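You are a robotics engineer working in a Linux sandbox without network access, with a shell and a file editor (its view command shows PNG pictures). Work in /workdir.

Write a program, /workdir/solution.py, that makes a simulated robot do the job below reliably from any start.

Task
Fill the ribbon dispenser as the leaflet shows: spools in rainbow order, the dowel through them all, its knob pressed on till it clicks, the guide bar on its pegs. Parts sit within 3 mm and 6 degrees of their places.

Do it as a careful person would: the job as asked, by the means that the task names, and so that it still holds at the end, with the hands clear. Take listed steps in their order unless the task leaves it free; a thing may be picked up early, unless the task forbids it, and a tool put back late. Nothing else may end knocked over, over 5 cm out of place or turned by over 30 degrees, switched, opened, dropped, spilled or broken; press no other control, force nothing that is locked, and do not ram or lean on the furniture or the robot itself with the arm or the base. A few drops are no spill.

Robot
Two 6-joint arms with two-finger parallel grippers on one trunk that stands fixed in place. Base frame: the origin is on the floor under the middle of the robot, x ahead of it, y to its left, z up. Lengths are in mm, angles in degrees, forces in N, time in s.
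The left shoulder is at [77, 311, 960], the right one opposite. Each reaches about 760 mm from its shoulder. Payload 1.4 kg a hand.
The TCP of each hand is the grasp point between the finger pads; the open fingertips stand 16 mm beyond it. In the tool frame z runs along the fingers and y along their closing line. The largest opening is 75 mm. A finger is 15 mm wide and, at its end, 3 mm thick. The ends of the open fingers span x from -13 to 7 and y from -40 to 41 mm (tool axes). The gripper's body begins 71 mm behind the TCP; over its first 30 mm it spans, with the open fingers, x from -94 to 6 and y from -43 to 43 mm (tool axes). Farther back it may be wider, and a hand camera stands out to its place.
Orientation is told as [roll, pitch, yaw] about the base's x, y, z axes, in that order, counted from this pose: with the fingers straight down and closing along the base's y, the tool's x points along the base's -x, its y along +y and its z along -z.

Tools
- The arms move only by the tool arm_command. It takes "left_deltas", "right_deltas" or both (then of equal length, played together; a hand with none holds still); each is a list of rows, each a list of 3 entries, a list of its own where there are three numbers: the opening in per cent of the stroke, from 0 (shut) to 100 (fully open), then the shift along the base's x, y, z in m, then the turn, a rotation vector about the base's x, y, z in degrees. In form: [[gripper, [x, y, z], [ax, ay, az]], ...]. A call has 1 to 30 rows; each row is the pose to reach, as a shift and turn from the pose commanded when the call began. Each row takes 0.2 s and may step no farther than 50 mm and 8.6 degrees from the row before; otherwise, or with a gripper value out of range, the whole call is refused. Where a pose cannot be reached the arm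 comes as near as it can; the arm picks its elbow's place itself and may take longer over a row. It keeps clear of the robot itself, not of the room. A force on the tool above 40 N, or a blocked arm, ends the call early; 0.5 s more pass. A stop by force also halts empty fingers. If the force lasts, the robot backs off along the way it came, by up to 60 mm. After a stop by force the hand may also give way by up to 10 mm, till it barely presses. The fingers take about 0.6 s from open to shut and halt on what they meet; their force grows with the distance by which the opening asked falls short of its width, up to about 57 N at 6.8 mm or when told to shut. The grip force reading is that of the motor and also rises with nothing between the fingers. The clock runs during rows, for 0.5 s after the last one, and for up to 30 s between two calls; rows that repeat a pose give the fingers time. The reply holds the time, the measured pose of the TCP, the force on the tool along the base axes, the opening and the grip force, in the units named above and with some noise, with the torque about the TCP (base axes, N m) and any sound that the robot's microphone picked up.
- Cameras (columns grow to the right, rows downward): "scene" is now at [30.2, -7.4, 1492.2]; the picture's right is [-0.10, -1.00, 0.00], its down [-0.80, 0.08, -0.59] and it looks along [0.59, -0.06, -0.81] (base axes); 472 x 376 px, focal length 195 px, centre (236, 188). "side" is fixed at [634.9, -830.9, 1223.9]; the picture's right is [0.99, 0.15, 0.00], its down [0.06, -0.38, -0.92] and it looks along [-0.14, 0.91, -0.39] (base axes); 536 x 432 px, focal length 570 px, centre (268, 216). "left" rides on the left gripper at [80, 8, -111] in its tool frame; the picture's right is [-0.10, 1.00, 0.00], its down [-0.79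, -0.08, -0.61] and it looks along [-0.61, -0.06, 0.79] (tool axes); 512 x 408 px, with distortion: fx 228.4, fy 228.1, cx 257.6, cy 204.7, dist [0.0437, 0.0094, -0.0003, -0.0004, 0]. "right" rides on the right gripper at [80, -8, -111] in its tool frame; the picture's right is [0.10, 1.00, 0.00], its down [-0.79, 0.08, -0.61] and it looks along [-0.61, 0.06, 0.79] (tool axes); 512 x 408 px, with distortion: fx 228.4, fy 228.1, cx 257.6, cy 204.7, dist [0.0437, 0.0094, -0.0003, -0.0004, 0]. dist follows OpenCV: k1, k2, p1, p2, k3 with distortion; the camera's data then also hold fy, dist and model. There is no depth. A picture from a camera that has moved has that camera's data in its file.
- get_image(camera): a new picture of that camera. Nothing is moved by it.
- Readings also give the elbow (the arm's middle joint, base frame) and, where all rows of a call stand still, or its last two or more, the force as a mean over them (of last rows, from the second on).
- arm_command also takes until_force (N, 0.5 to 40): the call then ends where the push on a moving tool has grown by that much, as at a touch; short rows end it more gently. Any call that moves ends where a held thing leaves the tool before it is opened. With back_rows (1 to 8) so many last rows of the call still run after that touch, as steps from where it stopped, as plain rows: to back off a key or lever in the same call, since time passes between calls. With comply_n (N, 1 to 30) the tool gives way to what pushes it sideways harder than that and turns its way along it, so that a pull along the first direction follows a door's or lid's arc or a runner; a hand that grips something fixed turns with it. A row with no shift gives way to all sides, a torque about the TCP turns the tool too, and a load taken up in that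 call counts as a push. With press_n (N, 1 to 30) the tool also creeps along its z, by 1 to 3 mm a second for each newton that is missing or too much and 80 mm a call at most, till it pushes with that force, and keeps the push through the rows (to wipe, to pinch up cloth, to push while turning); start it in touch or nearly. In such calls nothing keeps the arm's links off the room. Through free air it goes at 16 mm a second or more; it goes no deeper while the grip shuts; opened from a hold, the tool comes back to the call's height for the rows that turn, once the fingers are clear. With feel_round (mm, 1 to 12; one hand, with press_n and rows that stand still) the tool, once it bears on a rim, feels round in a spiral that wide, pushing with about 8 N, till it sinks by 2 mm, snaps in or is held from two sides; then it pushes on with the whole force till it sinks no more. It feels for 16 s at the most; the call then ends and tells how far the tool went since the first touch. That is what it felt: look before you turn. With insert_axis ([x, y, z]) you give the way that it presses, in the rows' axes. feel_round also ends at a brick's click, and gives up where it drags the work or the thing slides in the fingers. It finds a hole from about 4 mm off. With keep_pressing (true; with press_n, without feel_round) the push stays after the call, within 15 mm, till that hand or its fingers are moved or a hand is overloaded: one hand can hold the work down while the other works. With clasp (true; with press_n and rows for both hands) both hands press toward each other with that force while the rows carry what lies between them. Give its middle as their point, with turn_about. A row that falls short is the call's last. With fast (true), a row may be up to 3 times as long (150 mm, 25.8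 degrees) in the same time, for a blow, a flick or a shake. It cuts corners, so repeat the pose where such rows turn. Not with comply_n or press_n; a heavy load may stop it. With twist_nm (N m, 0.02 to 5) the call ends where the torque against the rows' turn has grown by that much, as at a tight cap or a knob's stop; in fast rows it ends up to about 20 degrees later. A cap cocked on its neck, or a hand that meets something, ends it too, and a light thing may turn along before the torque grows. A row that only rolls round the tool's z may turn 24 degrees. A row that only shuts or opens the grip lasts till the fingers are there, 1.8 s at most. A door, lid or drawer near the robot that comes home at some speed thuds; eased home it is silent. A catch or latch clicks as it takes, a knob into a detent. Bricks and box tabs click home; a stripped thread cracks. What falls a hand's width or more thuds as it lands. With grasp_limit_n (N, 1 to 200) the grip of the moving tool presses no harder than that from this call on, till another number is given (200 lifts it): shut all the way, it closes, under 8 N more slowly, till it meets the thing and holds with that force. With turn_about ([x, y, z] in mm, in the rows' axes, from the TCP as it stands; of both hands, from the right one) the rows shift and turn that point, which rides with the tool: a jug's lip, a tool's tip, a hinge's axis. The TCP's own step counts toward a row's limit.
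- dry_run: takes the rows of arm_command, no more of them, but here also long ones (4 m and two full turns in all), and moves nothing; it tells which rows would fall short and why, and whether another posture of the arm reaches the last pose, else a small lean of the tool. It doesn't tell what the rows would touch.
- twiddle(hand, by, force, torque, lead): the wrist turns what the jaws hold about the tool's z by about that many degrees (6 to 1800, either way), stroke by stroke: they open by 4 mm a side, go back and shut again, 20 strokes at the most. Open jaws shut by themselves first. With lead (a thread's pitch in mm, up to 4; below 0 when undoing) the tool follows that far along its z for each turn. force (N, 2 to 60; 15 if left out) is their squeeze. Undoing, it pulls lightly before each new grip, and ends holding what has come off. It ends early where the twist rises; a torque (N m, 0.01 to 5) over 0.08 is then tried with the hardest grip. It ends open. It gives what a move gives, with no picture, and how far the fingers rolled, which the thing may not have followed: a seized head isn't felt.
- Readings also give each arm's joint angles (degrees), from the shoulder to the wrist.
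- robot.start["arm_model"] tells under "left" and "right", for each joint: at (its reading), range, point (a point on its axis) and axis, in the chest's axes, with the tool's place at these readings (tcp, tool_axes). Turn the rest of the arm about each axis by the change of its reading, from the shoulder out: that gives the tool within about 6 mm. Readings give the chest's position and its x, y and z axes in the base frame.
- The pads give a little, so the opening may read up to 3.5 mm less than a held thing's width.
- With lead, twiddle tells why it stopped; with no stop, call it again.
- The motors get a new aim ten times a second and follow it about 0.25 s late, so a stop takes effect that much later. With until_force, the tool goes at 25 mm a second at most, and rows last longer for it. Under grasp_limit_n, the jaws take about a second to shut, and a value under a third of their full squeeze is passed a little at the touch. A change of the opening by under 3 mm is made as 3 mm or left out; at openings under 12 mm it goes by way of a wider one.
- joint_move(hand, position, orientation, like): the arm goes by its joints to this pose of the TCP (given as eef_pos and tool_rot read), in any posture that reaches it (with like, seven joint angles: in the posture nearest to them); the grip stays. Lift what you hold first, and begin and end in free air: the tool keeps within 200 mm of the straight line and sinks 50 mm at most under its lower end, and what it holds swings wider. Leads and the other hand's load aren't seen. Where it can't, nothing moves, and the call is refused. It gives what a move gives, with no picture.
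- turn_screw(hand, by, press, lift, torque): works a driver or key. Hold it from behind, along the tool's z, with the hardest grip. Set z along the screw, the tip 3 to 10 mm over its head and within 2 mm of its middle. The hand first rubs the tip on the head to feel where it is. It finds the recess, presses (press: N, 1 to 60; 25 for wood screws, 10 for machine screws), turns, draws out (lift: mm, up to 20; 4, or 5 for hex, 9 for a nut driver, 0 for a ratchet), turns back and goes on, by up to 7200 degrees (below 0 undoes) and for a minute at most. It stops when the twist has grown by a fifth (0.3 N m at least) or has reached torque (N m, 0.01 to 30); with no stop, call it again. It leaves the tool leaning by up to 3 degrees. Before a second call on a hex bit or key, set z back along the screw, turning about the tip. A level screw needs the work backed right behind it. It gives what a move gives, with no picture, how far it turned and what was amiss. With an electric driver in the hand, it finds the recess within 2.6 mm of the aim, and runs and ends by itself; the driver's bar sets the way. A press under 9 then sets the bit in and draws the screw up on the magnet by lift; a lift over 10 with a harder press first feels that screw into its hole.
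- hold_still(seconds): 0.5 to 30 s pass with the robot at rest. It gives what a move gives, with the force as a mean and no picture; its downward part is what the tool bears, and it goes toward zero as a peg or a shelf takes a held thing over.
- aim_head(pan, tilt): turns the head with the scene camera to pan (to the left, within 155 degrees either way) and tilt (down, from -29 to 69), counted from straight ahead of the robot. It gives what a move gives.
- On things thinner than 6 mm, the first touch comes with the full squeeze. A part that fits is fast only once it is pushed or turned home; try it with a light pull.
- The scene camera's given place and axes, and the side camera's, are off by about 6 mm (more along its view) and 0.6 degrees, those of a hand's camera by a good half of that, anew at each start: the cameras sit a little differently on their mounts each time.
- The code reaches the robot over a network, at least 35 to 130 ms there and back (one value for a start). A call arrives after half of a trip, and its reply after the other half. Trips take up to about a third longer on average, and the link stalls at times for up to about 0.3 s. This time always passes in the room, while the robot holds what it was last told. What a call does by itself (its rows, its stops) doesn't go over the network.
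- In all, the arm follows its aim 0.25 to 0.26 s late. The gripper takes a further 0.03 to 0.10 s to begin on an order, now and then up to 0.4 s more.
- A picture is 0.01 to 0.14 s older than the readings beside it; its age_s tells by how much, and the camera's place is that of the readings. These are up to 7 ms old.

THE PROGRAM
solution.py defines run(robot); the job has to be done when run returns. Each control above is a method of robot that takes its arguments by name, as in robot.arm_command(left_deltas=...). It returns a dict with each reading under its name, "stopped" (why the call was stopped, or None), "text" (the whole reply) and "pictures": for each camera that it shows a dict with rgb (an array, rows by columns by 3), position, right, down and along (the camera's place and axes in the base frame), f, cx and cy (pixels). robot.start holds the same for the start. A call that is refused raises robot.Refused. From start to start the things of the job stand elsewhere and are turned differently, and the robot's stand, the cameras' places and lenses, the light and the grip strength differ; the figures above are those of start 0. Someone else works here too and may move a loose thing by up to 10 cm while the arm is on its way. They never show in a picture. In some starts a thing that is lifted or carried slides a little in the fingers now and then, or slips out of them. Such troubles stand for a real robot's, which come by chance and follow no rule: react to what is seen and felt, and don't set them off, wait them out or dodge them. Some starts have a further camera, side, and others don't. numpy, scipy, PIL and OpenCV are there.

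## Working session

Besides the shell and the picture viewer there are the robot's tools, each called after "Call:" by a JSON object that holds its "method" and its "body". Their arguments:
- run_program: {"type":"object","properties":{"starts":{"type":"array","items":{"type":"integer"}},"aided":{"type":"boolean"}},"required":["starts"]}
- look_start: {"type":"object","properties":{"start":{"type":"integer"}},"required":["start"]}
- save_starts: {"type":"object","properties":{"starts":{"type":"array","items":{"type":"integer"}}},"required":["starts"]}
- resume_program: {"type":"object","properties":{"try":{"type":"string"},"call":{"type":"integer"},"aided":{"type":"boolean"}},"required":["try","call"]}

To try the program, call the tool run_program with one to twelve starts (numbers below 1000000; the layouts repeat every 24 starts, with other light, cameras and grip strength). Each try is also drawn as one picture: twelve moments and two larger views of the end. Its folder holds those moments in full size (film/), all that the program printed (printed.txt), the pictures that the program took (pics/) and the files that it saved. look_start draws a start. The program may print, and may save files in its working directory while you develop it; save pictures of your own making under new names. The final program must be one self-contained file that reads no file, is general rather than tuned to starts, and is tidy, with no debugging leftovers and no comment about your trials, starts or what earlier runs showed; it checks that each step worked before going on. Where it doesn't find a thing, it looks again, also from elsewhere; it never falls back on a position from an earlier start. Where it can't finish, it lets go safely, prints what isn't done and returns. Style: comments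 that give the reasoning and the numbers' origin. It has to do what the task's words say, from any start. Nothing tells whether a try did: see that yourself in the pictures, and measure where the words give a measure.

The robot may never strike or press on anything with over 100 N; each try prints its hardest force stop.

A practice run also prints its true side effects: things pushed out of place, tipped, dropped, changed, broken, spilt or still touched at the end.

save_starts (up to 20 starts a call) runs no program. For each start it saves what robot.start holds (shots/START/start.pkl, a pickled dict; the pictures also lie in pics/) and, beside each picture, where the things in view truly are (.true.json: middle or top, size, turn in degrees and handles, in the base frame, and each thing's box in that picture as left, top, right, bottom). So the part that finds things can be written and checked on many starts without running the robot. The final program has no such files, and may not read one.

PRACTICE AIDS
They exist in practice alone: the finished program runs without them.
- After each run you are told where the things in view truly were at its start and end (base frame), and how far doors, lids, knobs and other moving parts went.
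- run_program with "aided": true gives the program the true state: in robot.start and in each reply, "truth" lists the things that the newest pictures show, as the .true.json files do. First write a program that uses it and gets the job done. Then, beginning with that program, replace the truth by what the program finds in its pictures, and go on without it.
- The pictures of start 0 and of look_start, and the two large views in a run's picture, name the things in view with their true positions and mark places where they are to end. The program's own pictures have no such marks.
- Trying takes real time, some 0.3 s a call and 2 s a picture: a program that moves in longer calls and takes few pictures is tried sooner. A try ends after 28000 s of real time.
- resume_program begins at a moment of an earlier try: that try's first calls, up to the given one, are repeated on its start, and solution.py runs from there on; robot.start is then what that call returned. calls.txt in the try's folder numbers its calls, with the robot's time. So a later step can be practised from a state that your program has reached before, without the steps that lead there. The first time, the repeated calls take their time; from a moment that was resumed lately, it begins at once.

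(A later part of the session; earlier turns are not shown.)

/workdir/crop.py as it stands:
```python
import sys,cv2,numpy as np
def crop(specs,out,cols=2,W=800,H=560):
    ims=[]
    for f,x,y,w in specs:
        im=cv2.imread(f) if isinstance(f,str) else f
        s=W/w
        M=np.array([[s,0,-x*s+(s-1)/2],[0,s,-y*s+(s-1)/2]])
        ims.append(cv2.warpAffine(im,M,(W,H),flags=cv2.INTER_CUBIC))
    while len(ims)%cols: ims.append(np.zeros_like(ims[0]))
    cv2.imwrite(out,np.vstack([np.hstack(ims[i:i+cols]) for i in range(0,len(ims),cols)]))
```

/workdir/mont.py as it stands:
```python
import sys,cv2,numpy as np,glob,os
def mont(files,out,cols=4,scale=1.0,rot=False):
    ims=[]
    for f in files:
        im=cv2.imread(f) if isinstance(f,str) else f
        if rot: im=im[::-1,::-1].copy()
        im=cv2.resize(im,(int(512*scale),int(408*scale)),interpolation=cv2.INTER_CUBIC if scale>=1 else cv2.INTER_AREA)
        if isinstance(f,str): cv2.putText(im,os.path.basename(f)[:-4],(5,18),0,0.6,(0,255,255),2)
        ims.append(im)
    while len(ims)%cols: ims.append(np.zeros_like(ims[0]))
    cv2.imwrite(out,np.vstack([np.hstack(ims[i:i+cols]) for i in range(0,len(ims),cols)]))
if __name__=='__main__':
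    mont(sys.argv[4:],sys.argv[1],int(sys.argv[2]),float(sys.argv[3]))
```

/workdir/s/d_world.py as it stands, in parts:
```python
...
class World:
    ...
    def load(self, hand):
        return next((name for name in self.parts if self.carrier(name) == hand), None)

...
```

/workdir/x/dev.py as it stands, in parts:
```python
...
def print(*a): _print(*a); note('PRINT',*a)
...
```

Call:
{"method": "run_program", "body": {"starts": [0,1,3], "aided": true}}

```text
start 0: the program ran to its end; ended at 597 s after 274 calls; force stops 0; side effects: rd knob is still touched; picture: runs/013_start0/film.png
truly, at the start (base frame, mm): dispenser cradle middle [554.0, 48.0, 773.0], turned -107.0 degrees; red satin spool middle [529.0, -202.0, 774.0], turned -166.0 degrees; orange satin spool middle [478.0, 309.0, 774.0], turned -180.0 degrees; yellow satin spool middle [478.0, 201.0, 774.0], turned 0.0 degrees; green satin spool middle [516.0, -150.0, 774.0], turned 13.0 degrees; blue satin spool middle [478.0, 255.0, 774.0], turned 180.0 degrees; purple satin spool middle [541.0, -255.0, 774.0], turned 13.0 degrees; spool dowel middle [710.0, -91.0, 759.0], turned -68.0 degrees; guide bar middle [456.0, 40.0, 750.0], turned -76.0 degrees; end knob middle [599.0, 302.0, 750.0], turned 172.0 degrees; grooved post middle [577.0, -548.0, 814.0], turned -79.0 degrees; spool holder middle [478.0, 255.0, 749.0], turned -90.0 degrees; grooved post middle [629.0, -538.0, 814.0], turned -79.0 degrees; spool holder middle [529.0, -202.0, 749.0], turned -77.0 degrees; grooved post middle [680.0, -528.0, 814.0], turned -79.0 degrees; post stand middle [654.0, -533.0, 751.0], turned 11.0 degrees
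truly, at the end (base frame, mm): dispenser cradle middle [565.0, 64.0, 773.0], turned -108.0 degrees; red satin spool middle [597.0, 127.0, 777.0], turned -18.0 degrees; orange satin spool middle [588.0, 101.0, 777.0], turned -18.0 degrees; yellow satin spool middle [580.0, 75.0, 777.0], turned -18.0 degrees; green satin spool middle [571.0, 47.0, 777.0], turned 162.0 degrees; blue satin spool middle [563.0, 22.0, 777.0], turned -18.0 degrees; purple satin spool middle [554.0, -6.0, 777.0], turned -18.0 degrees; spool dowel middle [574.0, 56.0, 777.0], turned -18.0 degrees; guide bar middle [456.0, 40.0, 750.0], turned -76.0 degrees; end knob middle [607.0, 158.0, 778.0], turned 163.0 degrees; spool holder middle [479.0, 255.0, 749.0], turned -90.0 degrees; spool holder middle [526.0, -203.0, 749.0], turned -76.0 degrees; dowel rest middle [709.0, -93.0, 751.0], turned -95.0 degrees; ribbon dispenser leaflet middle [862.0, 156.0, 873.0], turned -70.0 degrees
red True [0. 0.]
orange True [0. 0.]
yellow True [0. 0.]
green True [0. 0.]
blue True [0. 0.]
purple True [0. 0.]
far shoulder calls 4 drag 2.8
far shoulder calls 3 drag 2.9
far shoulder calls 10 drag 11.7
far shoulder calls 3 drag 2.1
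dowel (np.float64(1.1831395839570173), np.float64(0.008652405116830363))
knob out 8.654055313144568 1
pressed 30 stopped in row 8 (left hand): the arm was blocked; the commanded pose is now the measured one 2.2273969775932017
knob_exp FAILED the right hand was held up 8 mm short
real 1147s, 105 looks, 274 calls

start 1: the program ran to its end; ended at 391 s after 176 calls; force stops 0; side effects: none; picture: runs/013_start1/film.png
truly, at the start (base frame, mm): dispenser cradle middle [498.0, 187.0, 773.0], turned -86.0 degrees; red satin spool middle [491.0, -77.0, 774.0], turned -157.0 degrees; orange satin spool middle [443.0, 445.0, 774.0], turned 177.0 degrees; yellow satin spool middle [436.0, 337.0, 774.0], turned -3.0 degrees; green satin spool middle [470.0, -27.0, 774.0], turned 23.0 degrees; blue satin spool middle [440.0, 391.0, 774.0], turned 176.0 degrees; purple satin spool middle [512.0, -126.0, 774.0], turned 23.0 degrees; spool dowel middle [675.0, 4.0, 759.0], turned -47.0 degrees; guide bar middle [424.0, 123.0, 750.0], turned -85.0 degrees; end knob middle [597.0, 491.0, 750.0], turned -51.0 degrees; grooved post middle [542.0, -442.0, 814.0], turned -79.0 degrees; grooved post middle [593.0, -432.0, 814.0], turned -79.0 degrees; spool holder middle [440.0, 391.0, 749.0], turned -93.0 degrees; grooved post middle [644.0, -422.0, 814.0], turned -79.0 degrees; post stand middle [619.0, -427.0, 751.0], turned 11.0 degrees; crown frame middle [603.0, -567.0, 749.0], turned -74.0 degrees
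truly, at the end (base frame, mm): dispenser cradle middle [496.0, 189.0, 773.0], turned -87.0 degrees; red satin spool middle [504.0, 260.0, 777.0], turned -178.0 degrees; orange satin spool middle [505.0, 232.0, 777.0], turned 3.0 degrees; yellow satin spool middle [506.0, 204.0, 777.0], turned 3.0 degrees; green satin spool middle [507.0, 176.0, 777.0], turned -177.0 degrees; blue satin spool middle [509.0, 148.0, 777.0], turned 3.0 degrees; purple satin spool middle [511.0, 119.0, 777.0], turned -177.0 degrees; spool dowel middle [509.0, 158.0, 776.0], turned 7.0 degrees; guide bar middle [424.0, 123.0, 750.0], turned -85.0 degrees; end knob middle [597.0, 491.0, 750.0], turned -51.0 degrees; dowel rest middle [676.0, 1.0, 751.0], turned -74.0 degrees; ribbon dispenser leaflet middle [813.0, 318.0, 873.0], turned -79.0 degrees; spool holder middle [491.0, -77.0, 749.0], turned -68.0 degrees; spool holder middle [438.0, 391.0, 749.0], turned -93.0 degrees; grooved post middle [542.0, -442.0, 814.0], turned -79.0 degrees; grooved post middle [593.0, -432.0, 814.0], turned -79.0 degrees
red True [0. 0.]
orange True [0. 0.]
yellow True [0. 0.]
green True [0. 0.]
blue True [0. 0.]
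purple True [0. 0.]
dowel_exp FAILED the left hand was held up 347 mm short
knob_exp FAILED a move was refused: row 1 steps farther than a row can; nothing moved
bar_exp FAILED a move was refused: row 1 steps farther than a row can; nothing moved
real 610s, 59 looks, 174 calls

start 3: the program ran to its end; ended at 617 s after 274 calls; force stops 0; side effects: rd knob is still touched; picture: runs/013_start3/film.png
truly, at the start (base frame, mm): dispenser cradle middle [538.0, 92.0, 773.0], turned -73.0 degrees; red satin spool middle [529.0, -188.0, 774.0], turned -170.0 degrees; orange satin spool middle [448.0, 347.0, 774.0], turned -172.0 degrees; yellow satin spool middle [463.0, 240.0, 774.0], turned 8.0 degrees; green satin spool middle [520.0, -135.0, 774.0], turned 9.0 degrees; blue satin spool middle [455.0, 293.0, 774.0], turned -172.0 degrees; purple satin spool middle [538.0, -241.0, 774.0], turned 9.0 degrees; spool dowel middle [723.0, -181.0, 759.0], turned -40.0 degrees; guide bar middle [471.0, 69.0, 750.0], turned -84.0 degrees; end knob middle [726.0, 312.0, 750.0], turned -67.0 degrees; spool holder middle [529.0, -188.0, 749.0], turned -81.0 degrees; spool holder middle [455.0, 293.0, 749.0], turned -82.0 degrees
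truly, at the end (base frame, mm): dispenser cradle middle [537.0, 92.0, 773.0], turned -73.0 degrees; red satin spool middle [528.0, 161.0, 777.0], turned 17.0 degrees; orange satin spool middle [536.0, 135.0, 777.0], turned 17.0 degrees; yellow satin spool middle [544.0, 108.0, 777.0], turned 17.0 degrees; green satin spool middle [551.0, 82.0, 777.0], turned -163.0 degrees; blue satin spool middle [560.0, 56.0, 777.0], turned 17.0 degrees; purple satin spool middle [569.0, 28.0, 777.0], turned 17.0 degrees; spool dowel middle [549.0, 90.0, 777.0], turned 17.0 degrees; guide bar middle [470.0, 69.0, 750.0], turned -83.0 degrees; end knob middle [519.0, 193.0, 777.0], turned 17.0 degrees; spool holder middle [454.0, 293.0, 749.0], turned -83.0 degrees; spool holder middle [527.0, -189.0, 749.0], turned -81.0 degrees; dowel rest middle [724.0, -183.0, 751.0], turned -67.0 degrees; ribbon dispenser leaflet middle [895.0, 105.0, 873.0], turned -79.0 degrees
red True [0. 0.]
orange True [0. 0.]
yellow True [0. 0.]
green True [0. 0.]
blue True [0. 0.]
purple True [0. 0.]
far shoulder calls 3 drag 1.2
far shoulder calls 6 drag 2.6
far shoulder calls 0 drag 0.0
far shoulder calls 4 drag 0.8
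dowel (np.float64(2.188886114752767), np.float64(0.00869732153240634))
knob out 6.7186986946310014 1
pressed 30 stopped in row 8 (right hand): the arm was blocked; the commanded pose is now the measured one -1.23329388702183
knob_exp FAILED the right hand was held up 10 mm short
real 1128s, 104 looks, 274 calls
```

```bash
cd /workdir; for s in 0 3; do echo "=== $s"; grep -A400 "CHECKPOINT spools" runs/013_start$s/log.txt | grep -v "viewpoint\|shake\|slide\|look#" | cut -c1-250; done
```

```text
=== 0
121   247s CHECKPOINT spools
121   247s fetch dowel
121   247s park left
121   247s close_on right dowel 22
121   247s approach right dowel
127   258s set_grip r 0 -> 20.6
128   260s seat_for dowel held [-5.  -0.   7.5] axis [ 0.98  0.   -0.18] seat [102.  11.  37.]
133   268s watch dowel out 231.8 org [-3.  34.8] tip [-2.3 29. ] sd [0.69 1.21 1.04] cradle [547.7  51.9] TRUE [231.2  -3.9  31.8]
136   272s watch dowel out 204.1 org [-0.1  0.5] tip [-0.7  2. ] sd [0.43 0.79 0.74] cradle [547.8  51.6] TRUE [204.4  -1.2   0.8]
138   272s watch dowel out 203.8 org [-0.2  0.7] tip [-1.   2.2] sd [0.68 2.18 2.08] cradle [547.7  51.7] TRUE [204.4  -1.2   0.8]
142   283s watch dowel out 203.6 org [0.4 0.1] tip [-0.4  1.8] sd [0.37 0.38 0.52] cradle [547.5  51.8] TRUE [203.4  -1.5   0.8]
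146   290s watch dowel out 189.8 org [0.4 0.2] tip [0.4 0.2] sd [0.63 0.56 0.5 ] cradle [547.2  51.8] TRUE [190.8  -0.9  -1.2]
146   290s end 16.018311266277863
148   305s wiggle r short 1.5 F [1.2 0.1 0.1]
149   305s watch dowel out 178.1 org [ 4.  -0.8] tip [ 4.  -0.8] sd [0.71 0.56 0.57] cradle [545.9  52.3] TRUE [178.2   1.8  -0.2]
153   317s watch dowel out 127.9 org [ 0.2 -0.3] tip [ 0.2 -0.3] sd [0.57 0.63 0.52] cradle [546.1  52.8] TRUE [128.8  -0.7  -0.2]
155   321s watch dowel out 76.8 org [ 0.2 -0.1] tip [ 0.2 -0.1] sd [0.72 0.54 0.51] cradle [546.2  53.1] TRUE [76.6 -1.   0.8]
158   329s watch dowel out 27.9 org [-0.1  0.6] tip [-0.1  0.6] sd [0.52 0.57 0.46] cradle [545.9  53. ] TRUE [27.3 -0.4  0.8]
158   329s let_go right 30.6
159   332s set_grip r 30.6 -> 30.8
161   334s park left
162   340s close_on right dowel 22
162   340s approach right dowel
168   349s set_grip r 0 -> 20.6
172   356s watch dowel out 15.9 org [ 0.2 -0.3] tip [ 0.2 -0.3] sd [0.49 0.68 1.49] cradle [546.4  54. ] TRUE [14.6 -0.1 -1.2]
172   356s CHECKPOINT d15
174   370s wiggle r short 1.0 F [-1.1 -1.2 -0.5]
176   373s watch dowel out 7.2 org [-0.  -0.3] tip [-0.  -0.3] sd [0.78 0.78 0.93] cradle [548.4  55.9] TRUE [ 7.6 -1.2 -0.2]
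176   373s PRINT far shoulder calls 4 drag 2.8
177   380s wiggle r short 1.5 F [-2.4  0.   0.6]
178   380s watch dowel out 18.9 org [ 1.3 -0.7] tip [ 1.3 -0.7] sd [0.75 0.41 0.56] cradle [547.9  55.9] TRUE [18.7  0.1 -0.2]
180   394s wiggle r short 1.1 F [ 1.8  0.8 -0.7]
181   394s watch dowel out 7.6 org [-0.4 -0. ] tip [-0.4 -0. ] sd [0.84 0.69 0.78] cradle [549.6  58.3] TRUE [ 7.5 -0.4 -0.2]
181   394s PRINT far shoulder calls 3 drag 2.9
182   401s wiggle r short 0.3 F [1.4 1.1 0.3]
183   401s watch dowel out 18.3 org [-1.1 -0.1] tip [-1.1 -0.1] sd [0.82 0.4  0.47] cradle [549.3  58.3] TRUE [18.7  0.7 -0.2]
185   416s wiggle r short 2.3 F [ 0.2 -0.8  1.2]
186   416s watch dowel out 10.7 org [-1.  -0.4] tip [-1.  -0.4] sd [0.87 0.62 0.66] cradle [552.5  62.3] TRUE [11.2  1.  -1.2]
188   432s wiggle r short 2.3 F [ 1.4 -0.2  0. ]
190   435s watch dowel out 10.0 org [-1.   0.3] tip [-1.   0.3] sd [0.73 0.72 1.67] cradle [556.4  66.3] TRUE [10.2  0.7 -0.2]
192   448s wiggle r short 1.8 F [ 1.6  1.  -0.6]
193   448s watch dowel out 4.6 org [-0.  -0.7] tip [-0.  -0.7] sd [0.57 0.61 0.75] cradle [558.3  65.7] TRUE [ 4.9  0.3 -0.2]
193   448s PRINT far shoulder calls 10 drag 11.7
194   455s wiggle r short 1.1 F [-0.2  0.  -0.5]
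195   455s watch dowel out 17.0 org [ 0.9 -1.1] tip [ 0.9 -1.1] sd [0.29 0.37 0.51] cradle [557.8  65.5] TRUE [16.8 -0.5 -0.2]
197   469s wiggle r short 1.7 F [ 0.1 -0.6  0.4]
198   469s watch dowel out 5.8 org [-0.5 -0.6] tip [-0.5 -0.6] sd [0.65 0.69 0.81] cradle [559.7  66.4] TRUE [ 5.4 -0.8 -0.2]
198   469s PRINT far shoulder calls 3 drag 2.1
200   474s watch dowel out 0.6 org [-0.3 -0.4] tip [-0.3 -0.4] sd [0.71 0.67 0.77] cradle [559.6  66.5] TRUE [ 0.1 -0.3 -0.2]
200   474s let_go right 30.6
201   479s set_grip r 30.6 -> 30.8
203   481s PRINT dowel (np.float64(1.1831395839570173), np.float64(0.008652405116830363))
203   481s CHECKPOINT dowel
203   481s fetch knob ['left']
203   481s park right
204   486s close_on left knob 22
204   486s approach left knob
210   496s set_grip l 0 -> 20.3
211   497s seat_for knob held [ 0.8 -0.  10. ] axis [ 0.71 -0.    0.71] seat [-102.   11.   37.]
211   497s approach left cradle
219   514s watch knob out -25.6 org [0.3 1.1] tip [0.2 1.2] sd [0.27 0.28 0.33] cradle [560.5  65.2] TRUE [-25.5  -0.8   0.8]
219   514s close_on right dowel 22
219   514s approach right dowel
226   526s set_grip r 0 -> 20.6
230   530s CHECKPOINT met
232   530s knob_out 16.5 knob out -15.3 org [ 0.4 -0.5] tip [ 0.5 -0.6] sd [0.25 0.36 0.32] cradle [560.9  64.8] TRUE [-16.4  -0.1  -1.2] | dowel out 1.2 org [ 0.5 -0.1] tip [-0.5 -0.4] sd [0.47 0.37 0.37] cradle [560.9  64.8] TRUE [ 0.1 -0.3 -0.2] F
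237   539s knob_out 12.2 knob out -11.0 org [ 0.9 -0.2] tip [ 0.9 -0.1] sd [0.26 0.37 0.34] cradle [560.9  64.6] TRUE [-12.2   0.1  -0.2] | dowel out 1.2 org [ 0.3 -0.2] tip [-0.4 -0.4] sd [0.59 0.38 0.34] cradle [560.9  64.6] TRUE [ 0.1 -0.3 -1.2] F
239   548s wiggle l short 1.7 F [ 0.2  0.4 -0.6]
241   548s knob_out 8.7 knob out -7.1 org [-0.8 -0.7] tip [-0.8 -0.7] sd [0.27 0.37 0.35] cradle [561.1  64.8] TRUE [-7.5 -1.6 -1.2] | dowel out 1.5 org [ 0.2 -0.1] tip [-0.4 -0.3] sd [0.61 0.36 0.32] cradle [561.1  64.8] TRUE [ 0.1 -0.3 -1.2] F [ 0.
241   548s CHECKPOINT engaged
241   548s PRINT knob out 8.654055313144568 1
242   552s press 2 l moved [ 5.3 -0.6  0.3] [-0.1 -0.3 -0.4] F [-1.9  1.5  0.1] cmd off 5 knob_out 2.1
242   552s press 2 r moved [-1.2 -0.1  0.6] [0.  0.1 0.2] F [ 2.9 -2.1 -0.2] cmd off 10 knob_out 2.1
244   552s knob_out 2.4 knob out -1.7 org [-1.1 -0.4] tip [-1.1 -0.4] sd [0.27 0.37 0.34] cradle [561.   64.8] TRUE [-2.2 -2.1 -1.2] | dowel out 0.6 org [0.2 0.2] tip [-0.7  0.3] sd [0.58 0.34 0.33] cradle [561.   64.8] TRUE [ 0.1 -0.3 -0.2] F [2.   
245   556s press 4 l moved [ 5.8 -0.4  0.5] [ 0.1 -0.3 -0.5] F [-2.9  1.5  0.2] cmd off 14 knob_out 0.7
245   556s press 4 r moved [-2.1 -0.   0.1] [0.  0.4 0.1] F [2.6 1.2 1.3] cmd off 21 knob_out 0.7
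247   556s knob_out 1.1 knob out -1.3 org [-0.8 -0.1] tip [-0.8 -0.1] sd [0.25 0.37 0.34] cradle [561.1  64.5] TRUE [-1.   0.  -0.2] | dowel out -0.3 org [ 0.1 -0.4] tip [-0.4  0.5] sd [0.57 0.33 0.33] cradle [561.1  64.5] TRUE [ 0.2 -0.4 -0.2] F [2.
248   561s press 6 l moved [ 6.6 -0.2  0.2] [-0.2 -0.4 -0.8] F [-4.1 -0.4  0.2] cmd off 23 knob_out -0.4
248   561s press 6 r moved [-2.1 -0.6  0.1] [-0.1  0.4  0.2] F [ 4.9  0.1 -0.3] cmd off 32 knob_out -0.4
250   561s knob_out 0.5 knob out -1.0 org [-0.6 -0.4] tip [-0.7 -0.3] sd [0.26 0.37 0.35] cradle [560.8  64.3] TRUE [-2.  -0.2 -0.2] | dowel out -0.5 org [ 0.1 -0.2] tip [-0.7  0.6] sd [0.58 0.33 0.32] cradle [560.8  64.3] TRUE [ 0.2 -0.4 -0.2] F [0.
251   565s press 9 l moved [ 7.9 -0.2  0.8] [ 0.3 -0.6 -0.8] F [-7.8  1.7  0.7] cmd off 35 knob_out -1.9
251   565s press 9 r moved [-2.4 -0.8  0.7] [-0.1  0.4  0.2] F [ 8.2 -1.1 -0.1] cmd off 48 knob_out -1.9
253   565s knob_out -1.6 knob out 2.5 org [ 0.6 -0.2] tip [ 0.4 -0.1] sd [0.71 0.81 0.35] cradle [560.5  66.2] TRUE [-2.  -0.2 -0.2] | dowel out 0.9 org [-0.2  0.3] tip [0.5 1. ] sd [0.74 0.81 0.32] cradle [560.5  66.2] TRUE [ 0.2 -0.4 -0.2] F [3.86 
254   569s press 12 l moved [ 9.1 -0.5  0.8] [-0.1 -0.6 -1.1] F [-9.6 -0.2  0.1] cmd off 48 knob_out -4.2
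254   569s press 12 r moved [-3.4 -1.1  0.5] [0.1 0.8 0.3] F [11.  -0.5  0.9] cmd off 64 knob_out -4.2
256   569s knob_out -3.3 knob out 3.9 org [0.3 0.1] tip [0.2 0.2] sd [0.76 0.88 0.35] cradle [560.7  66.3] TRUE [-2.  -0.2 -0.2] | dowel out 0.6 org [-0.3 -0.2] tip [-0.   1.2] sd [0.77 0.89 0.33] cradle [560.7  66.3] TRUE [ 0.2 -0.4 -0.2] F [2.45 9.
257   573s press 15 l moved [10.3 -0.7  0.9] [ 0.2 -0.5 -1.2] F [-11.5  -0.6   0.1] cmd off 61 knob_out -5.6
257   573s press 15 r moved [-3.7 -1.2 -0. ] [0.2 0.7 0.3] F [14.5 -1.6  0.2] cmd off 80 knob_out -5.6
259   573s knob_out -5.0 knob out 6.2 org [0.4 0.1] tip [0.2 0.2] sd [0.76 0.76 0.35] cradle [560.7  67.3] TRUE [-2.  -0.2 -0.2] | dowel out 1.2 org [-0.3 -0.4] tip [0.2 1. ] sd [0.75 0.75 0.32] cradle [560.7  67.3] TRUE [ 0.2 -0.4 -0.2] F [ 2.61 11.
260   577s   REPLY None ['heard: snap'] ['stopped', 'text', 'heard', 'truth', 'pictures']
260   577s press 19 l moved [12.4 -0.9  1.2] [-0.3 -0.9 -1.2] F [-15.2  -0.8   0.5] cmd off 77 knob_out -8.9
260   577s press 19 r moved [-4.9 -1.5  0.8] [0.3 1.  0.5] F [16.9 -0.  -0.3] cmd off 101 knob_out -8.9
262   577s knob_out -8.2 knob out 9.7 org [1.8 0.4] tip [1.5 0.5] sd [0.78 0.8  0.36] cradle [560.1  69. ] TRUE [-0.8 -0.9  0.8] | dowel out 1.5 org [-0.6  0.3] tip [0.8 2. ] sd [0.75 0.8  0.33] cradle [560.1  69. ] TRUE [ 0.2 -0.4 -0.2] F [ 3.49 14.
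263   582s press 24 l moved [14.7 -1.   1.5] [-0.3 -1.  -1.5] F [-19.6  -0.7   0.4] cmd off 97 knob_out -12.3
263   582s press 24 r moved [-6.  -1.6  0.8] [0.4 1.2 0.6] F [21.4 -0.9 -0.9] cmd off 127 knob_out -12.3
265   582s knob_out -11.2 knob out 13.0 org [1.9 0.6] tip [1.6 0.8] sd [0.8  0.8  0.35] cradle [560.3  69.5] TRUE [-0.1  0.3  0.8] | dowel out 1.7 org [-0.5 -0.1] tip [0.6 2.2] sd [0.77 0.8  0.33] cradle [560.3  69.5] TRUE [-0.   0.5 -0.2] F [ 4.65 1
266   586s   REPLY stopped in row 8 (left hand): the arm was blocked; the commanded pose is now the measured one ['stops so far: 1', 'stopped in row 8 (left hand): the arm was blocked; the commanded pose is now the measured one'] ['stopped', 'text', 
266   586s press 30 l moved [ 7.6  3.  -0.2] [-0.2  0.4 -0.6] F [-25.2   0.6   0.4] cmd off 2 knob_out 3.8
266   586s press 30 r moved [ 2.7 -0.9 -1.5] [ 0.3 -1.2 -0.7] F [25.5  2.2  0.7] cmd off 3 knob_out 3.8
268   586s knob_out 2.2 knob out 0.6 org [ 0.5 -0.1] tip [ 0.6 -0.2] sd [0.26 0.39 0.37] cradle [562.2  64. ] TRUE [ 0.1  0.7 -0.2] | dowel out 2.9 org [-0.3  0.7] tip [-0.1 -3.3] sd [0.64 0.33 0.34] cradle [562.2  64. ] TRUE [ 1.  -0.1 -0.2] F [ 7.4
268   586s PRINT pressed 30 stopped in row 8 (left hand): the arm was blocked; the commanded pose is now the measured one 2.2273969775932017
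269   592s   REPLY None ['stops so far: 1'] ['stopped', 'text', 'stops so far', 'truth', 'pictures']
271   592s knob_out 2.5 knob out 0.5 org [0.3 0.5] tip [0.3 0.5] sd [0.26 0.39 0.36] cradle [562.3  64.5] TRUE [0.1 0.7 0.8] | dowel out 3.0 org [-0.   0.2] tip [ 0.1 -1.3] sd [0.62 0.31 0.33] cradle [562.3  64.5] TRUE [ 1.  -0.1 -0.2] F [-1.81  0.9 
271   592s let_go right 30.6
272   595s   REPLY None ['stops so far: 1'] ['stopped', 'text', 'stops so far', 'truth', 'pictures']
272   595s set_grip r 30.6 -> 30.8
273   596s   REPLY None ['stops so far: 1'] ['stopped', 'text', 'stops so far', 'truth', 'pictures']
274   597s   REPLY None ['stops so far: 1'] ['stopped', 'text', 'stops so far', 'truth', 'pictures']
274   597s PRINT knob_exp FAILED the right hand was held up 8 mm short
274   597s CHECKPOINT end
=== 3
125   268s CHECKPOINT spools
125   268s fetch dowel
125   268s park left
125   268s close_on right dowel 22
125   268s approach right dowel
131   280s set_grip r 0 -> 20.7
132   282s seat_for dowel held [-3.5 -0.   8. ] axis [1. 0. 0.] seat [102.  11.  37.]
138   292s watch dowel out 233.6 org [-1.1 29.9] tip [-2.1 34.8] sd [3.21 0.88 2.01] cradle [537.3  92.1] TRUE [232.1  -1.6  32.8]
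143   301s watch dowel out 202.9 org [ 0.  -1.1] tip [-0.4  0.2] sd [0.4  0.52 0.53] cradle [537.5  92. ] TRUE [203.9  -1.4   0.8]
147   310s watch dowel out 189.2 org [-0.9  0.9] tip [-0.9  0.9] sd [0.51 0.42 0.53] cradle [537.5  92.2] TRUE [189.3  -1.1  -0.2]
147   310s end 22.298588729650795
149   324s wiggle r short 0.6 F [ 0.8  0.2 -0.4]
151   327s watch dowel out 177.7 org [2.8 1.1] tip [2.8 1.1] sd [0.73 0.47 0.5 ] cradle [536.5  91.9] TRUE [178.7   2.1   0.8]
154   336s watch dowel out 125.4 org [1.3 0.5] tip [1.3 0.5] sd [0.87 0.51 0.54] cradle [535.8  92. ] TRUE [126.2   0.6   0.8]
157   343s watch dowel out 74.7 org [ 0.4 -0.3] tip [ 0.4 -0.3] sd [0.94 0.7  0.78] cradle [535.6  91.7] TRUE [76.2  0.3  0.8]
159   348s watch dowel out 26.5 org [ 0.6 -0.1] tip [ 0.6 -0.1] sd [0.98 0.63 0.82] cradle [535.1  91.7] TRUE [28.2 -0.5 -0.2]
159   348s let_go right 30.7
160   351s set_grip r 30.7 -> 30.7
162   353s park left
164   361s close_on right dowel 22
164   361s approach right dowel
172   377s set_grip r 0 -> 20.8
177   387s watch dowel out 14.9 org [ 1.8 -4.4] tip [ 1.8 -4.4] sd [0.6  1.09 1.72] cradle [534.6  91.2] TRUE [13.6 -0.4 -0.2]
177   387s CHECKPOINT d15
179   402s wiggle r short 1.2 F [1.2 1.  0.5]
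180   402s watch dowel out 6.0 org [ 0.1 -1.1] tip [ 0.1 -1.1] sd [0.78 0.53 0.87] cradle [535.3  92.3] TRUE [ 5.4 -0.2 -0.2]
180   402s PRINT far shoulder calls 3 drag 1.2
181   408s wiggle r short 0.9 F [-1.5  0.4 -0.2]
182   408s watch dowel out 15.8 org [0.8 0.4] tip [0.8 0.4] sd [0.33 0.39 0.49] cradle [535.1  91.9] TRUE [15.8 -0.  -0.2]
184   422s wiggle r short 2.6 F [-0.6  0.2  0.7]
185   422s watch dowel out 8.1 org [0.6 1. ] tip [0.6 1. ] sd [0.33 0.36 0.47] cradle [535.5  92.4] TRUE [ 7.5  0.3 -0.2]
187   437s wiggle r short 2.5 F [-1.4 -0.1  1.9]
188   437s watch dowel out 6.5 org [-0.4 -1. ] tip [-0.4 -1. ] sd [0.71 0.44 0.67] cradle [537.   93.6] TRUE [ 5.4 -0.2 -0.2]
188   437s PRINT far shoulder calls 6 drag 2.6
189   444s wiggle r short 3.1 F [2.7 1.  0.3]
190   444s watch dowel out 5.9 org [-0.6  0. ] tip [-0.6  0. ] sd [0.31 0.34 0.46] cradle [537.9  87.7] TRUE [ 6.3 -0.4 -0.2]
190   444s PRINT far shoulder calls 0 drag 0.0
191   449s wiggle r short 0.7 F [-1.3  0.1  0.8]
192   449s watch dowel out 18.5 org [0.4 0.3] tip [0.4 0.3] sd [0.33 0.34 0.43] cradle [537.5  87.2] TRUE [18.9  0.1 -0.2]
194   463s wiggle r short 1.1 F [-1.6 -0.9 -0.2]
196   466s watch dowel out 6.4 org [-0.1 -0.1] tip [-0.1 -0.1] sd [0.76 0.62 0.78] cradle [537.4  88. ] TRUE [ 6.8  0.3 -0.2]
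196   466s PRINT far shoulder calls 4 drag 0.8
198   470s watch dowel out 0.5 org [-0.8 -0.5] tip [-0.8 -0.5] sd [0.85 0.54 0.65] cradle [537.3  88.3] TRUE [ 1.4 -0.1 -1.2]
198   470s let_go right 30.8
199   476s set_grip r 30.8 -> 30.8
201   478s PRINT dowel (np.float64(2.188886114752767), np.float64(0.00869732153240634))
201   478s CHECKPOINT dowel
201   478s fetch knob ['left']
201   478s park right
202   484s close_on left knob 22
202   484s approach left knob
209   496s set_grip l 0 -> 20.8
210   498s seat_for knob held [-1.  -0.   9.4] axis [ 0.71 -0.    0.71] seat [-102.   11.   37.]
210   498s approach left cradle
217   515s watch knob out -25.2 org [-0.3 -0.9] tip [-0.3 -0.9] sd [0.46 0.71 1.23] cradle [536.9  89.2] TRUE [-25.1   0.7  -0.2]
218   515s watch knob out -25.2 org [-0.3 -0.9] tip [-0.3 -0.9] sd [0.47 0.71 1.23] cradle [536.9  89.2] TRUE [-25.1   0.7  -1.2]
219   515s watch knob out -25.2 org [-0.3 -0.9] tip [-0.3 -0.9] sd [0.47 0.72 1.23] cradle [536.9  89.2] TRUE [-25.1   0.7  -1.2]
219   515s close_on right dowel 22
219   515s approach right dowel
225   533s set_grip r 0 -> 20.6
229   536s CHECKPOINT met
231   536s knob_out 17.2 knob out -15.3 org [0.7 0.1] tip [0.7 0.1] sd [0.32 0.68 1.17] cradle [537.   89.1] TRUE [-16.3   2.2   0.8] | dowel out 1.9 org [-0.  -0.2] tip [ 0.2 -0.1] sd [0.19 0.34 0.36] cradle [537.   89.1] TRUE [ 1.4 -0.1 -1.2] F [-0
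237   549s knob_out 10.8 knob out -9.0 org [ 1.6 -0.7] tip [ 1.7 -0.7] sd [0.34 0.68 1.18] cradle [536.9  89.2] TRUE [-10.    2.3  -0.2] | dowel out 1.8 org [ 0.  -0.3] tip [ 0.3 -0.1] sd [0.18 0.33 0.31] cradle [536.9  89.2] TRUE [ 1.4 -0.1 -1.2] F 
239   560s wiggle l short 0.5 F [-0.6  0.1  0.3]
241   560s knob_out 6.7 knob out -4.9 org [-0.6 -1.9] tip [-0.6 -1.8] sd [0.35 0.69 1.17] cradle [537.   89.5] TRUE [-6.2  1.2 -1.2] | dowel out 1.8 org [ 0.1 -0.3] tip [0.2 0. ] sd [0.17 0.32 0.29] cradle [537.   89.5] TRUE [ 1.4 -0.1 -1.2] F [-0.6 
241   560s CHECKPOINT engaged
241   560s PRINT knob out 6.7186986946310014 1
242   564s press 2 l moved [ 3.3 -1.   0.1] [ 0.1 -0.6  0.1] F [-0.   0.5 -0.1] cmd off 4 knob_out 0.3
242   564s press 2 r moved [-3.  -0.7  0.5] [-0.   0.1  0.3] F [ 1.2  0.3 -0.3] cmd off 9 knob_out 0.3
244   564s knob_out 0.7 knob out -0.8 org [-1.2 -1.6] tip [-1.1 -1.4] sd [0.31 0.65 1.1 ] cradle [536.6  89.7] TRUE [-1.4 -0.3 -0.2] | dowel out -0.2 org [-0.3  0. ] tip [-0.6  0.5] sd [0.18 0.32 0.28] cradle [536.6  89.7] TRUE [ 0.5  0.2 -0.2] F [ 0
245   569s press 4 l moved [ 4.  -0.7  1.5] [-0.2 -0.7 -0.3] F [-3.2 -2.   0.2] cmd off 9 knob_out -0.9
245   569s press 4 r moved [-3.2 -0.8  0.5] [-0.   0.3  0.2] F [ 3.4 -0.4 -0.2] cmd off 20 knob_out -0.9
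247   569s knob_out 0.2 knob out -0.5 org [-1.  -0.4] tip [-1.  -0.1] sd [0.31 0.66 1.1 ] cradle [536.5  89.5] TRUE [-1.4 -0.3  0.8] | dowel out -0.3 org [-0.   0.1] tip [-0.2  1. ] sd [0.2  0.31 0.27] cradle [536.5  89.5] TRUE [ 0.5  0.2 -0.2] F [-2
248   573s press 6 l moved [ 4.4 -0.6  1.5] [-0.2 -0.7 -0.3] F [-4.4 -1.4  0.1] cmd off 15 knob_out -1.2
248   573s press 6 r moved [-3.1 -1.2  0.7] [0.  0.3 0.2] F [ 4.9 -1.   0.5] cmd off 31 knob_out -1.2
250   573s knob_out -1.1 knob out 1.0 org [ 0.1 -0.1] tip [0.1 0.2] sd [0.36 0.72 1.1 ] cradle [535.7  90.2] TRUE [-1.4 -0.3  0.8] | dowel out -0.1 org [-0.2  0.2] tip [0.1 1. ] sd [0.22 0.42 0.26] cradle [535.7  90.2] TRUE [ 0.5  0.2 -0.2] F [-2.6  
251   579s press 9 l moved [ 5.  -1.5  0.6] [-0.  -0.9 -0.2] F [-7.4  2.  -0.5] cmd off 25 knob_out -3.6
251   579s press 9 r moved [-4.9 -1.7  0.5] [0.1 0.2 0.5] F [ 7.4  0.  -0.3] cmd off 47 knob_out -3.6
253   579s knob_out -2.9 knob out 2.9 org [-0.2 -1.2] tip [-0.3 -0.9] sd [0.39 0.73 1.11] cradle [534.9  91.4] TRUE [-1.4 -0.3 -0.2] | dowel out -0.1 org [-0.5 -0.1] tip [-0.3  0.3] sd [0.23 0.42 0.26] cradle [534.9  91.4] TRUE [ 0.2 -0.8 -0.2] F [-0
254   584s press 12 l moved [ 5.8 -1.3  0.6] [-0.2 -0.9 -0.2] F [-9.8  0.9 -0.5] cmd off 34 knob_out -5.2
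254   584s press 12 r moved [-5.7 -2.1  0.5] [0.1 0.3 0.6] F [ 9.9  0.9 -0.6] cmd off 63 knob_out -5.2
256   584s knob_out -5.0 knob out 5.0 org [ 0.5 -1. ] tip [ 0.4 -0.7] sd [0.41 0.73 1.1 ] cradle [534.1  92.5] TRUE [-1.4 -0.3 -0.2] | dowel out -0.0 org [-0.5 -0.1] tip [0.2 0.5] sd [0.24 0.42 0.25] cradle [534.1  92.5] TRUE [ 0.2 -0.8 -0.2] F [-1.9
257   589s press 15 l moved [ 6.3 -2.1  0.7] [-0.1 -1.  -0.4] F [-12.1   1.2  -0.6] cmd off 43 knob_out -7.1
257   589s press 15 r moved [-7.1 -2.3  0.7] [0.  0.4 0.7] F [12.9 -0.6 -0.2] cmd off 79 knob_out -7.1
259   589s knob_out -6.7 knob out 6.7 org [-0.2 -1. ] tip [-0.3 -0.7] sd [0.43 0.73 1.1 ] cradle [533.6  93.6] TRUE [-1.4 -0.3 -0.2] | dowel out -0.0 org [-0.6  0.1] tip [-0.5  0.7] sd [0.25 0.42 0.25] cradle [533.6  93.6] TRUE [ 0.2 -0.8 -0.2] F [-2
260   595s   REPLY None ['heard: snap'] ['stopped', 'text', 'heard', 'truth', 'pictures']
260   595s press 19 l moved [ 7.8 -2.2  1.2] [-0.4 -1.  -0.3] F [-16.   -0.5   0.1] cmd off 55 knob_out -10.1
260   595s press 19 r moved [-8.6 -2.6  0.8] [-0.1  0.6  0.9] F [16.1 -0.4  0.2] cmd off 99 knob_out -10.1
262   595s knob_out -9.7 knob out 9.6 org [ 1.  -0.6] tip [ 0.9 -0.3] sd [0.46 0.74 1.1 ] cradle [532.4  94. ] TRUE [-1.4 -0.3 -0.2] | dowel out -0.1 org [-0.3 -0.1] tip [0.  1.1] sd [0.26 0.43 0.26] cradle [532.4  94. ] TRUE [ 0.2 -0.8 -0.2] F [-5.2
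263   600s press 24 l moved [ 9.7 -2.   1.4] [-0.3 -1.1 -0.5] F [-20.2  -0.3  -0.7] cmd off 70 knob_out -13.5
263   600s press 24 r moved [-10.   -3.6   1. ] [-0.1  0.7  1.1] F [20.8  0.4  0.2] cmd off 125 knob_out -13.5
265   600s knob_out -13.1 knob out 13.0 org [ 2.6 -0.4] tip [ 2.4 -0.1] sd [0.48 0.74 1.11] cradle [530.8  95.3] TRUE [-1.4 -0.3  0.8] | dowel out -0.1 org [-0.3  0.1] tip [0.4 1.3] sd [0.27 0.43 0.26] cradle [530.8  95.3] TRUE [ 0.2 -0.8 -0.2] F [-6
266   604s   REPLY stopped in row 8 (right hand): the arm was blocked; the commanded pose is now the measured one ['stops so far: 1', 'stopped in row 8 (right hand): the arm was blocked; the commanded pose is now the measured one'] ['stopped', 'text'
266   604s press 30 l moved [ 3.9 -1.7 -1. ] [-0.5  0.3 -0.4] F [-26.6   2.3  -1.7] cmd off 4 knob_out -0.6
266   604s press 30 r moved [-3.1 -0.8 -2. ] [-0.1 -0.6 -0.6] F [26.6 -1.1  1. ] cmd off 3 knob_out -0.6
268   604s knob_out -1.2 knob out 1.1 org [-0.6 -2.1] tip [-0.7 -2. ] sd [0.36 0.67 1.11] cradle [536.   89.3] TRUE [-0.1  0.4 -1.2] | dowel out -0.1 org [ 0.2 -0.6] tip [ 3.4 -2.6] sd [0.27 0.31 0.25] cradle [536.   89.3] TRUE [ 0.5  0.2 -1.2] F [-5
268   604s PRINT pressed 30 stopped in row 8 (right hand): the arm was blocked; the commanded pose is now the measured one -1.23329388702183
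269   610s   REPLY None ['stops so far: 1'] ['stopped', 'text', 'stops so far', 'truth', 'pictures']
271   610s knob_out -0.2 knob out 0.7 org [-0.2 -1.7] tip [-0.3 -1.6] sd [0.37 0.67 1.12] cradle [536.4  89.6] TRUE [-0.1  0.4 -1.2] | dowel out 0.5 org [-0.4  0.1] tip [ 2.2 -1.4] sd [0.28 0.3  0.24] cradle [536.4  89.6] TRUE [ 0.5  0.2 -1.2] F [-1.
271   610s let_go right 30.7
272   614s   REPLY None ['stops so far: 1'] ['stopped', 'text', 'stops so far', 'truth', 'pictures']
272   614s set_grip r 30.7 -> 30.7
273   616s   REPLY None ['stops so far: 1'] ['stopped', 'text', 'stops so far', 'truth', 'pictures']
274   617s   REPLY None ['stops so far: 1'] ['stopped', 'text', 'stops so far', 'truth', 'pictures']
274   617s PRINT knob_exp FAILED the right hand was held up 10 mm short
274   617s CHECKPOINT end
```

```bash
cd /workdir && grep -A400 "CHECKPOINT spools" runs/013_start1/log.txt | tail -22 | cut -c1-300
```

```text
165   368s watch dowel out 76.5 org [ 1.6 -0.4] tip [ 1.6 -0.4] sd [1.21 1.06 0.95] cradle [491.5 173.7] TRUE [76.6 -1.2 -0.2]
166   373s slide r err [ 0.2 -1.2  0.2] 0.3° F [-0.6 -1.3 -1. ]
166   373s viewpoint l worth 0.99 moves 0 eye [ 25.02  10.09 239.1 ]
167   373s look#57 l ('cradle', 'dowel') cra 0.65/82, ora 0.86/14, yel 0.66/32, gre 0.83/53, blu 0.72/40, pur 0.84/32 MISS dowel m:bar1 (2.8s)
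167   373s watch dowel out 27.6 org [1.7 0.2] tip [1.7 0.2] sd [1.25 0.91 1.06] cradle [491.1 174.3] TRUE [27.6 -0.6 -0.2]
167   373s let_go right 30.8
168   377s set_grip r 30.8 -> 30.7
169   379s slide r err [-1.8 -1.1 -2.9] 0.2° F [1.  1.7 0.1]
170   379s look#58 r ('dowel',) cra 0.89/38, blu 0.83/18, bar 0.79/110, dow 0.93/57 (1.6s)
170   379s park left
172   384s PRINT dowel_exp FAILED the left hand was held up 347 mm short
172   384s fetch knob ['left']
172   384s park right
174   390s close_on left knob 22
174   390s approach left knob
174   390s PRINT knob_exp FAILED a move was refused: row 1 steps farther than a row can; nothing moved
174   390s fetch bar
174   390s park right
174   390s close_on left bar 16
174   390s approach left bar
174   390s PRINT bar_exp FAILED a move was refused: row 1 steps farther than a row can; nothing moved
174   390s CHECKPOINT end
```

```bash
cd /workdir && cat > /tmp/q.py <<'E'
from core import *
L=pickle.load(open('runs/013_start1/log.pkl','rb')); M=pickle.load(open('runs/013_start1/moves.pkl','rb'))
for m in M:
    if m['n'] in (171,172): print(m['n'],m['hand'],'\n',m['path'].round(0),'\n got',m['q'])
for n,k,kw,r in L:
    if n in (171,172): print(r['text'])
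E
OMP_NUM_THREADS=1 PYTHONPATH=. python3 /tmp/q.py
```

```text
Traceback (most recent call last):
  File "/tmp/q.py", line 1, in <module>
    from core import *
  File "/workdir/core.py", line 2, in <module>
    for f in sorted(glob.glob('/workdir/s/[a-y]_*.py')): exec(compile(open(f).read(),f,'exec'))
                                                         ~~~~^^^^^^^^^^^^^^^^^^^^^^^^^^^^^^^^^^
  File "/workdir/s/a_base.py", line 14, in <module>
    import cv2
ModuleNotFoundError: No module named 'cv2'
```

View /workdir/runs/013_start0/film.png

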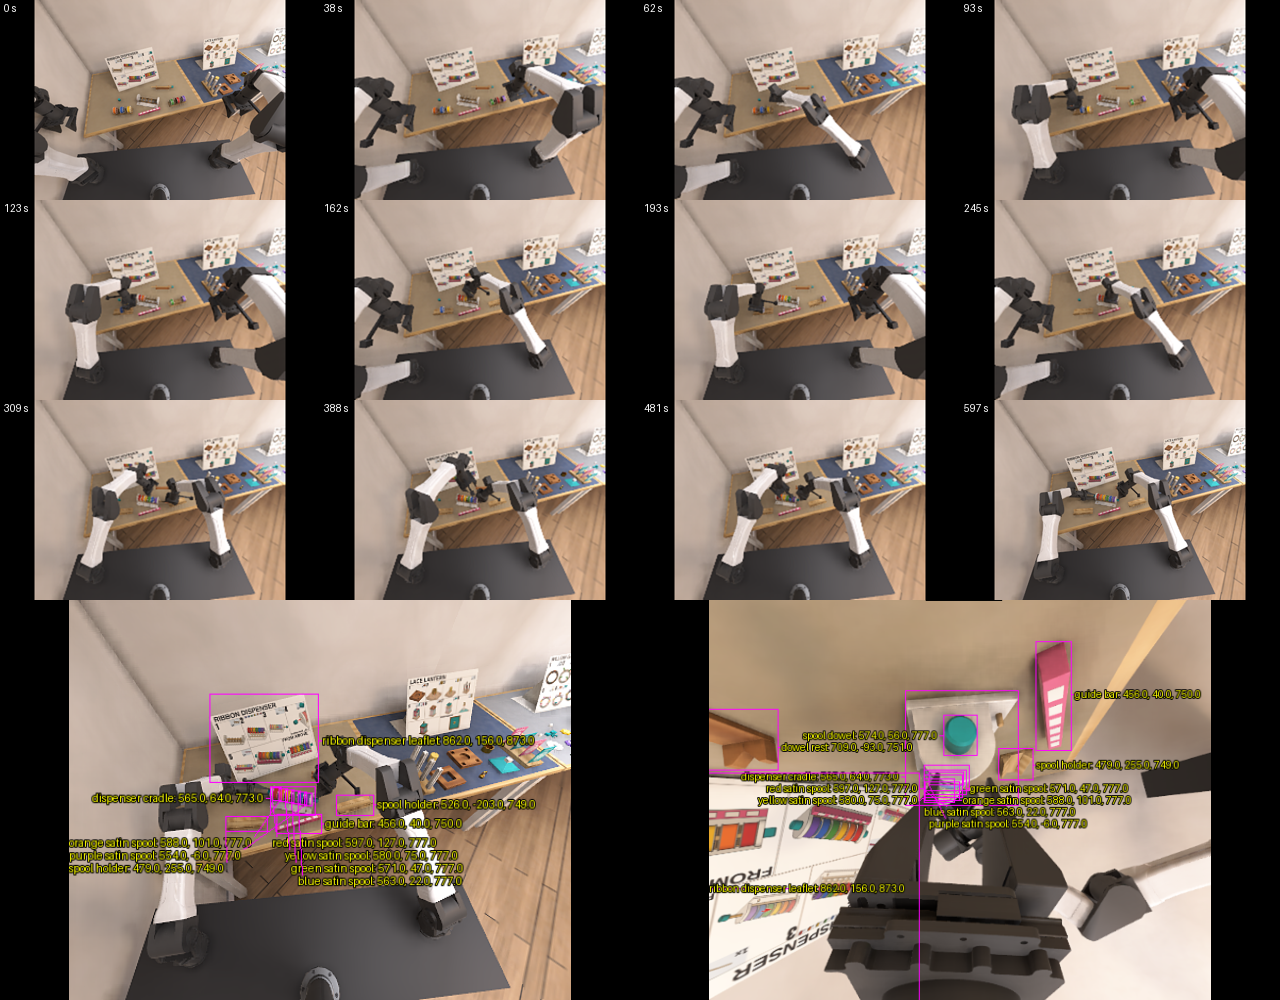

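```bash
cd /workdir && OMP_NUM_THREADS=1 python3 - < /tmp/q.py
```

```text
171 left 
 [[  9.  46.  59.  61.  78.  83.]
 [  7.  41.  63.  63.  79.  75.]
 [  5.  35.  67.  65.  80.  67.]
 [  4.  30.  72.  67.  81.  59.]
 [  2.  25.  76.  70.  82.  51.]
 [  1.  21.  80.  72.  83.  43.]
 [ -1.  16.  84.  74.  85.  35.]
 [ -2.  11.  88.  76.  86.  26.]
 [ -4.   6.  92.  78.  87.  18.]
 [ -6.   1.  96.  81.  88.  10.]
 [ -7.  -4. 100.  83.  89.   2.]
 [ -9.  -9. 104.  85.  90.  -6.]
 [-10. -12. 106.  86.  90. -10.]
 [-10. -12. 106.  86.  90. -10.]] 
 got [ 6.66 39.27 64.72 63.42 79.33 72.36]
172 left 
 [[ -9. -10. 105.  85.  90.  -7.]
 [ -8.  -7. 102.  84.  89.  -2.]
 [ -7.  -4. 100.  83.  89.   2.]
 [ -6.  -1.  98.  81.  88.   7.]
 [ -5.   2.  95.  80.  87.  12.]
 [ -4.   5.  93.  79.  87.  17.]
 [ -3.   8.  90.  77.  86.  22.]
 [ -2.  11.  88.  76.  85.  26.]
 [ -1.  14.  85.  75.  85.  31.]
 [ -1.  17.  83.  73.  84.  36.]
 [  0.  20.  81.  72.  84.  41.]
 [  1.  23.  78.  71.  83.  46.]
 [  2.  26.  76.  69.  82.  51.]
 [  3.  29.  73.  68.  82.  55.]
 [  4.  32.  71.  67.  81.  60.]
 [  5.  35.  68.  65.  80.  65.]
 [  6.  38.  66.  64.  80.  70.]
 [  7.  39.  65.  63.  79.  72.]] 
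 got [ 10.62  67.16  18.48  72.44  84.13 100.25]
clock: 382.4
left_eef_pos: [524.8, 173.2, 936.3]
left_tool_rot: [-15.3, 6.1, 63.7]
left_wrist_force: [2.7, -1.1, 0.4]
left_torque: [0.0, -0.01, 0.02]
left_opening: 59.3
left_gripper_force: 0.0
left_joint angles: [6.7, 39.3, 0.0, 64.7, 63.4, 79.4, 72.4]
left_elbow: [246.0, 277.9, 1164.0]
left hand out of reach, approached as far as the arm can: row 3 (row 3: the arm would meet the other arm; short by 24.0 mm and 4.0 degrees)
right_eef_pos: [476.9, 68.8, 828.1]
right_tool_rot: [-31.8, -5.9, 92.6]
right_wrist_force: [0.3, 1.5, 0.3]
right_torque: [-0.02, -0.01, 0.04]
right_opening: 30.7
right_gripper_force: 0.0
right_joint angles: [50.2, 55.4, 0.0, 64.6, 33.6, 109.2, -45.3]
right_elbow: [212.0, -118.2, 1110.1]
left joints allow a turn about the tool's z of: [0.0, -40.0]
chest position: [-0.1, -0.1, 959.9]
chest axes: [[1.0, 0.0, 0.0], [0.0, 1.0, 0.0], [0.0, 0.0, 1.0]]
head pan, tilt: [12.5, 60.3]
clock: 384.3
left_eef_pos: [636.7, 130.7, 925.9]
left_tool_rot: [-20.8, 9.2, 86.8]
left_wrist_force: [-0.6, 0.2, 0.3]
left_torque: [0.02, 0.0, -0.04]
left_opening: 59.3
left_gripper_force: 0.2
left_joint angles: [10.6, 67.7, 0.0, 17.3, 73.0, 84.1, 100.2]
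left_elbow: [320.1, 251.0, 1059.9]
left hand out of reach, approached as far as the arm can: row 7 (row 7: the arm can't take that pose from this posture; short by 6.0 mm and 1.0 degrees)
right_eef_pos: [476.8, 68.7, 828.1]
right_tool_rot: [-31.8, -5.9, 92.6]
right_wrist_force: [0.4, 0.0, -0.3]
right_torque: [-0.04, 0.0, 0.02]
right_opening: 30.7
right_gripper_force: 0.2
right_joint angles: [50.2, 55.4, 0.0, 64.6, 33.6, 109.2, -45.3]
right_elbow: [212.0, -118.2, 1110.1]
left joints allow a turn about the tool's z of: [0.0, -10.0]
chest position: [-0.1, -0.1, 959.9]
chest axes: [[1.0, 0.0, 0.0], [0.0, 1.0, 0.0], [0.0, 0.0, 1.0]]
head pan, tilt: [12.5, 60.3]
```

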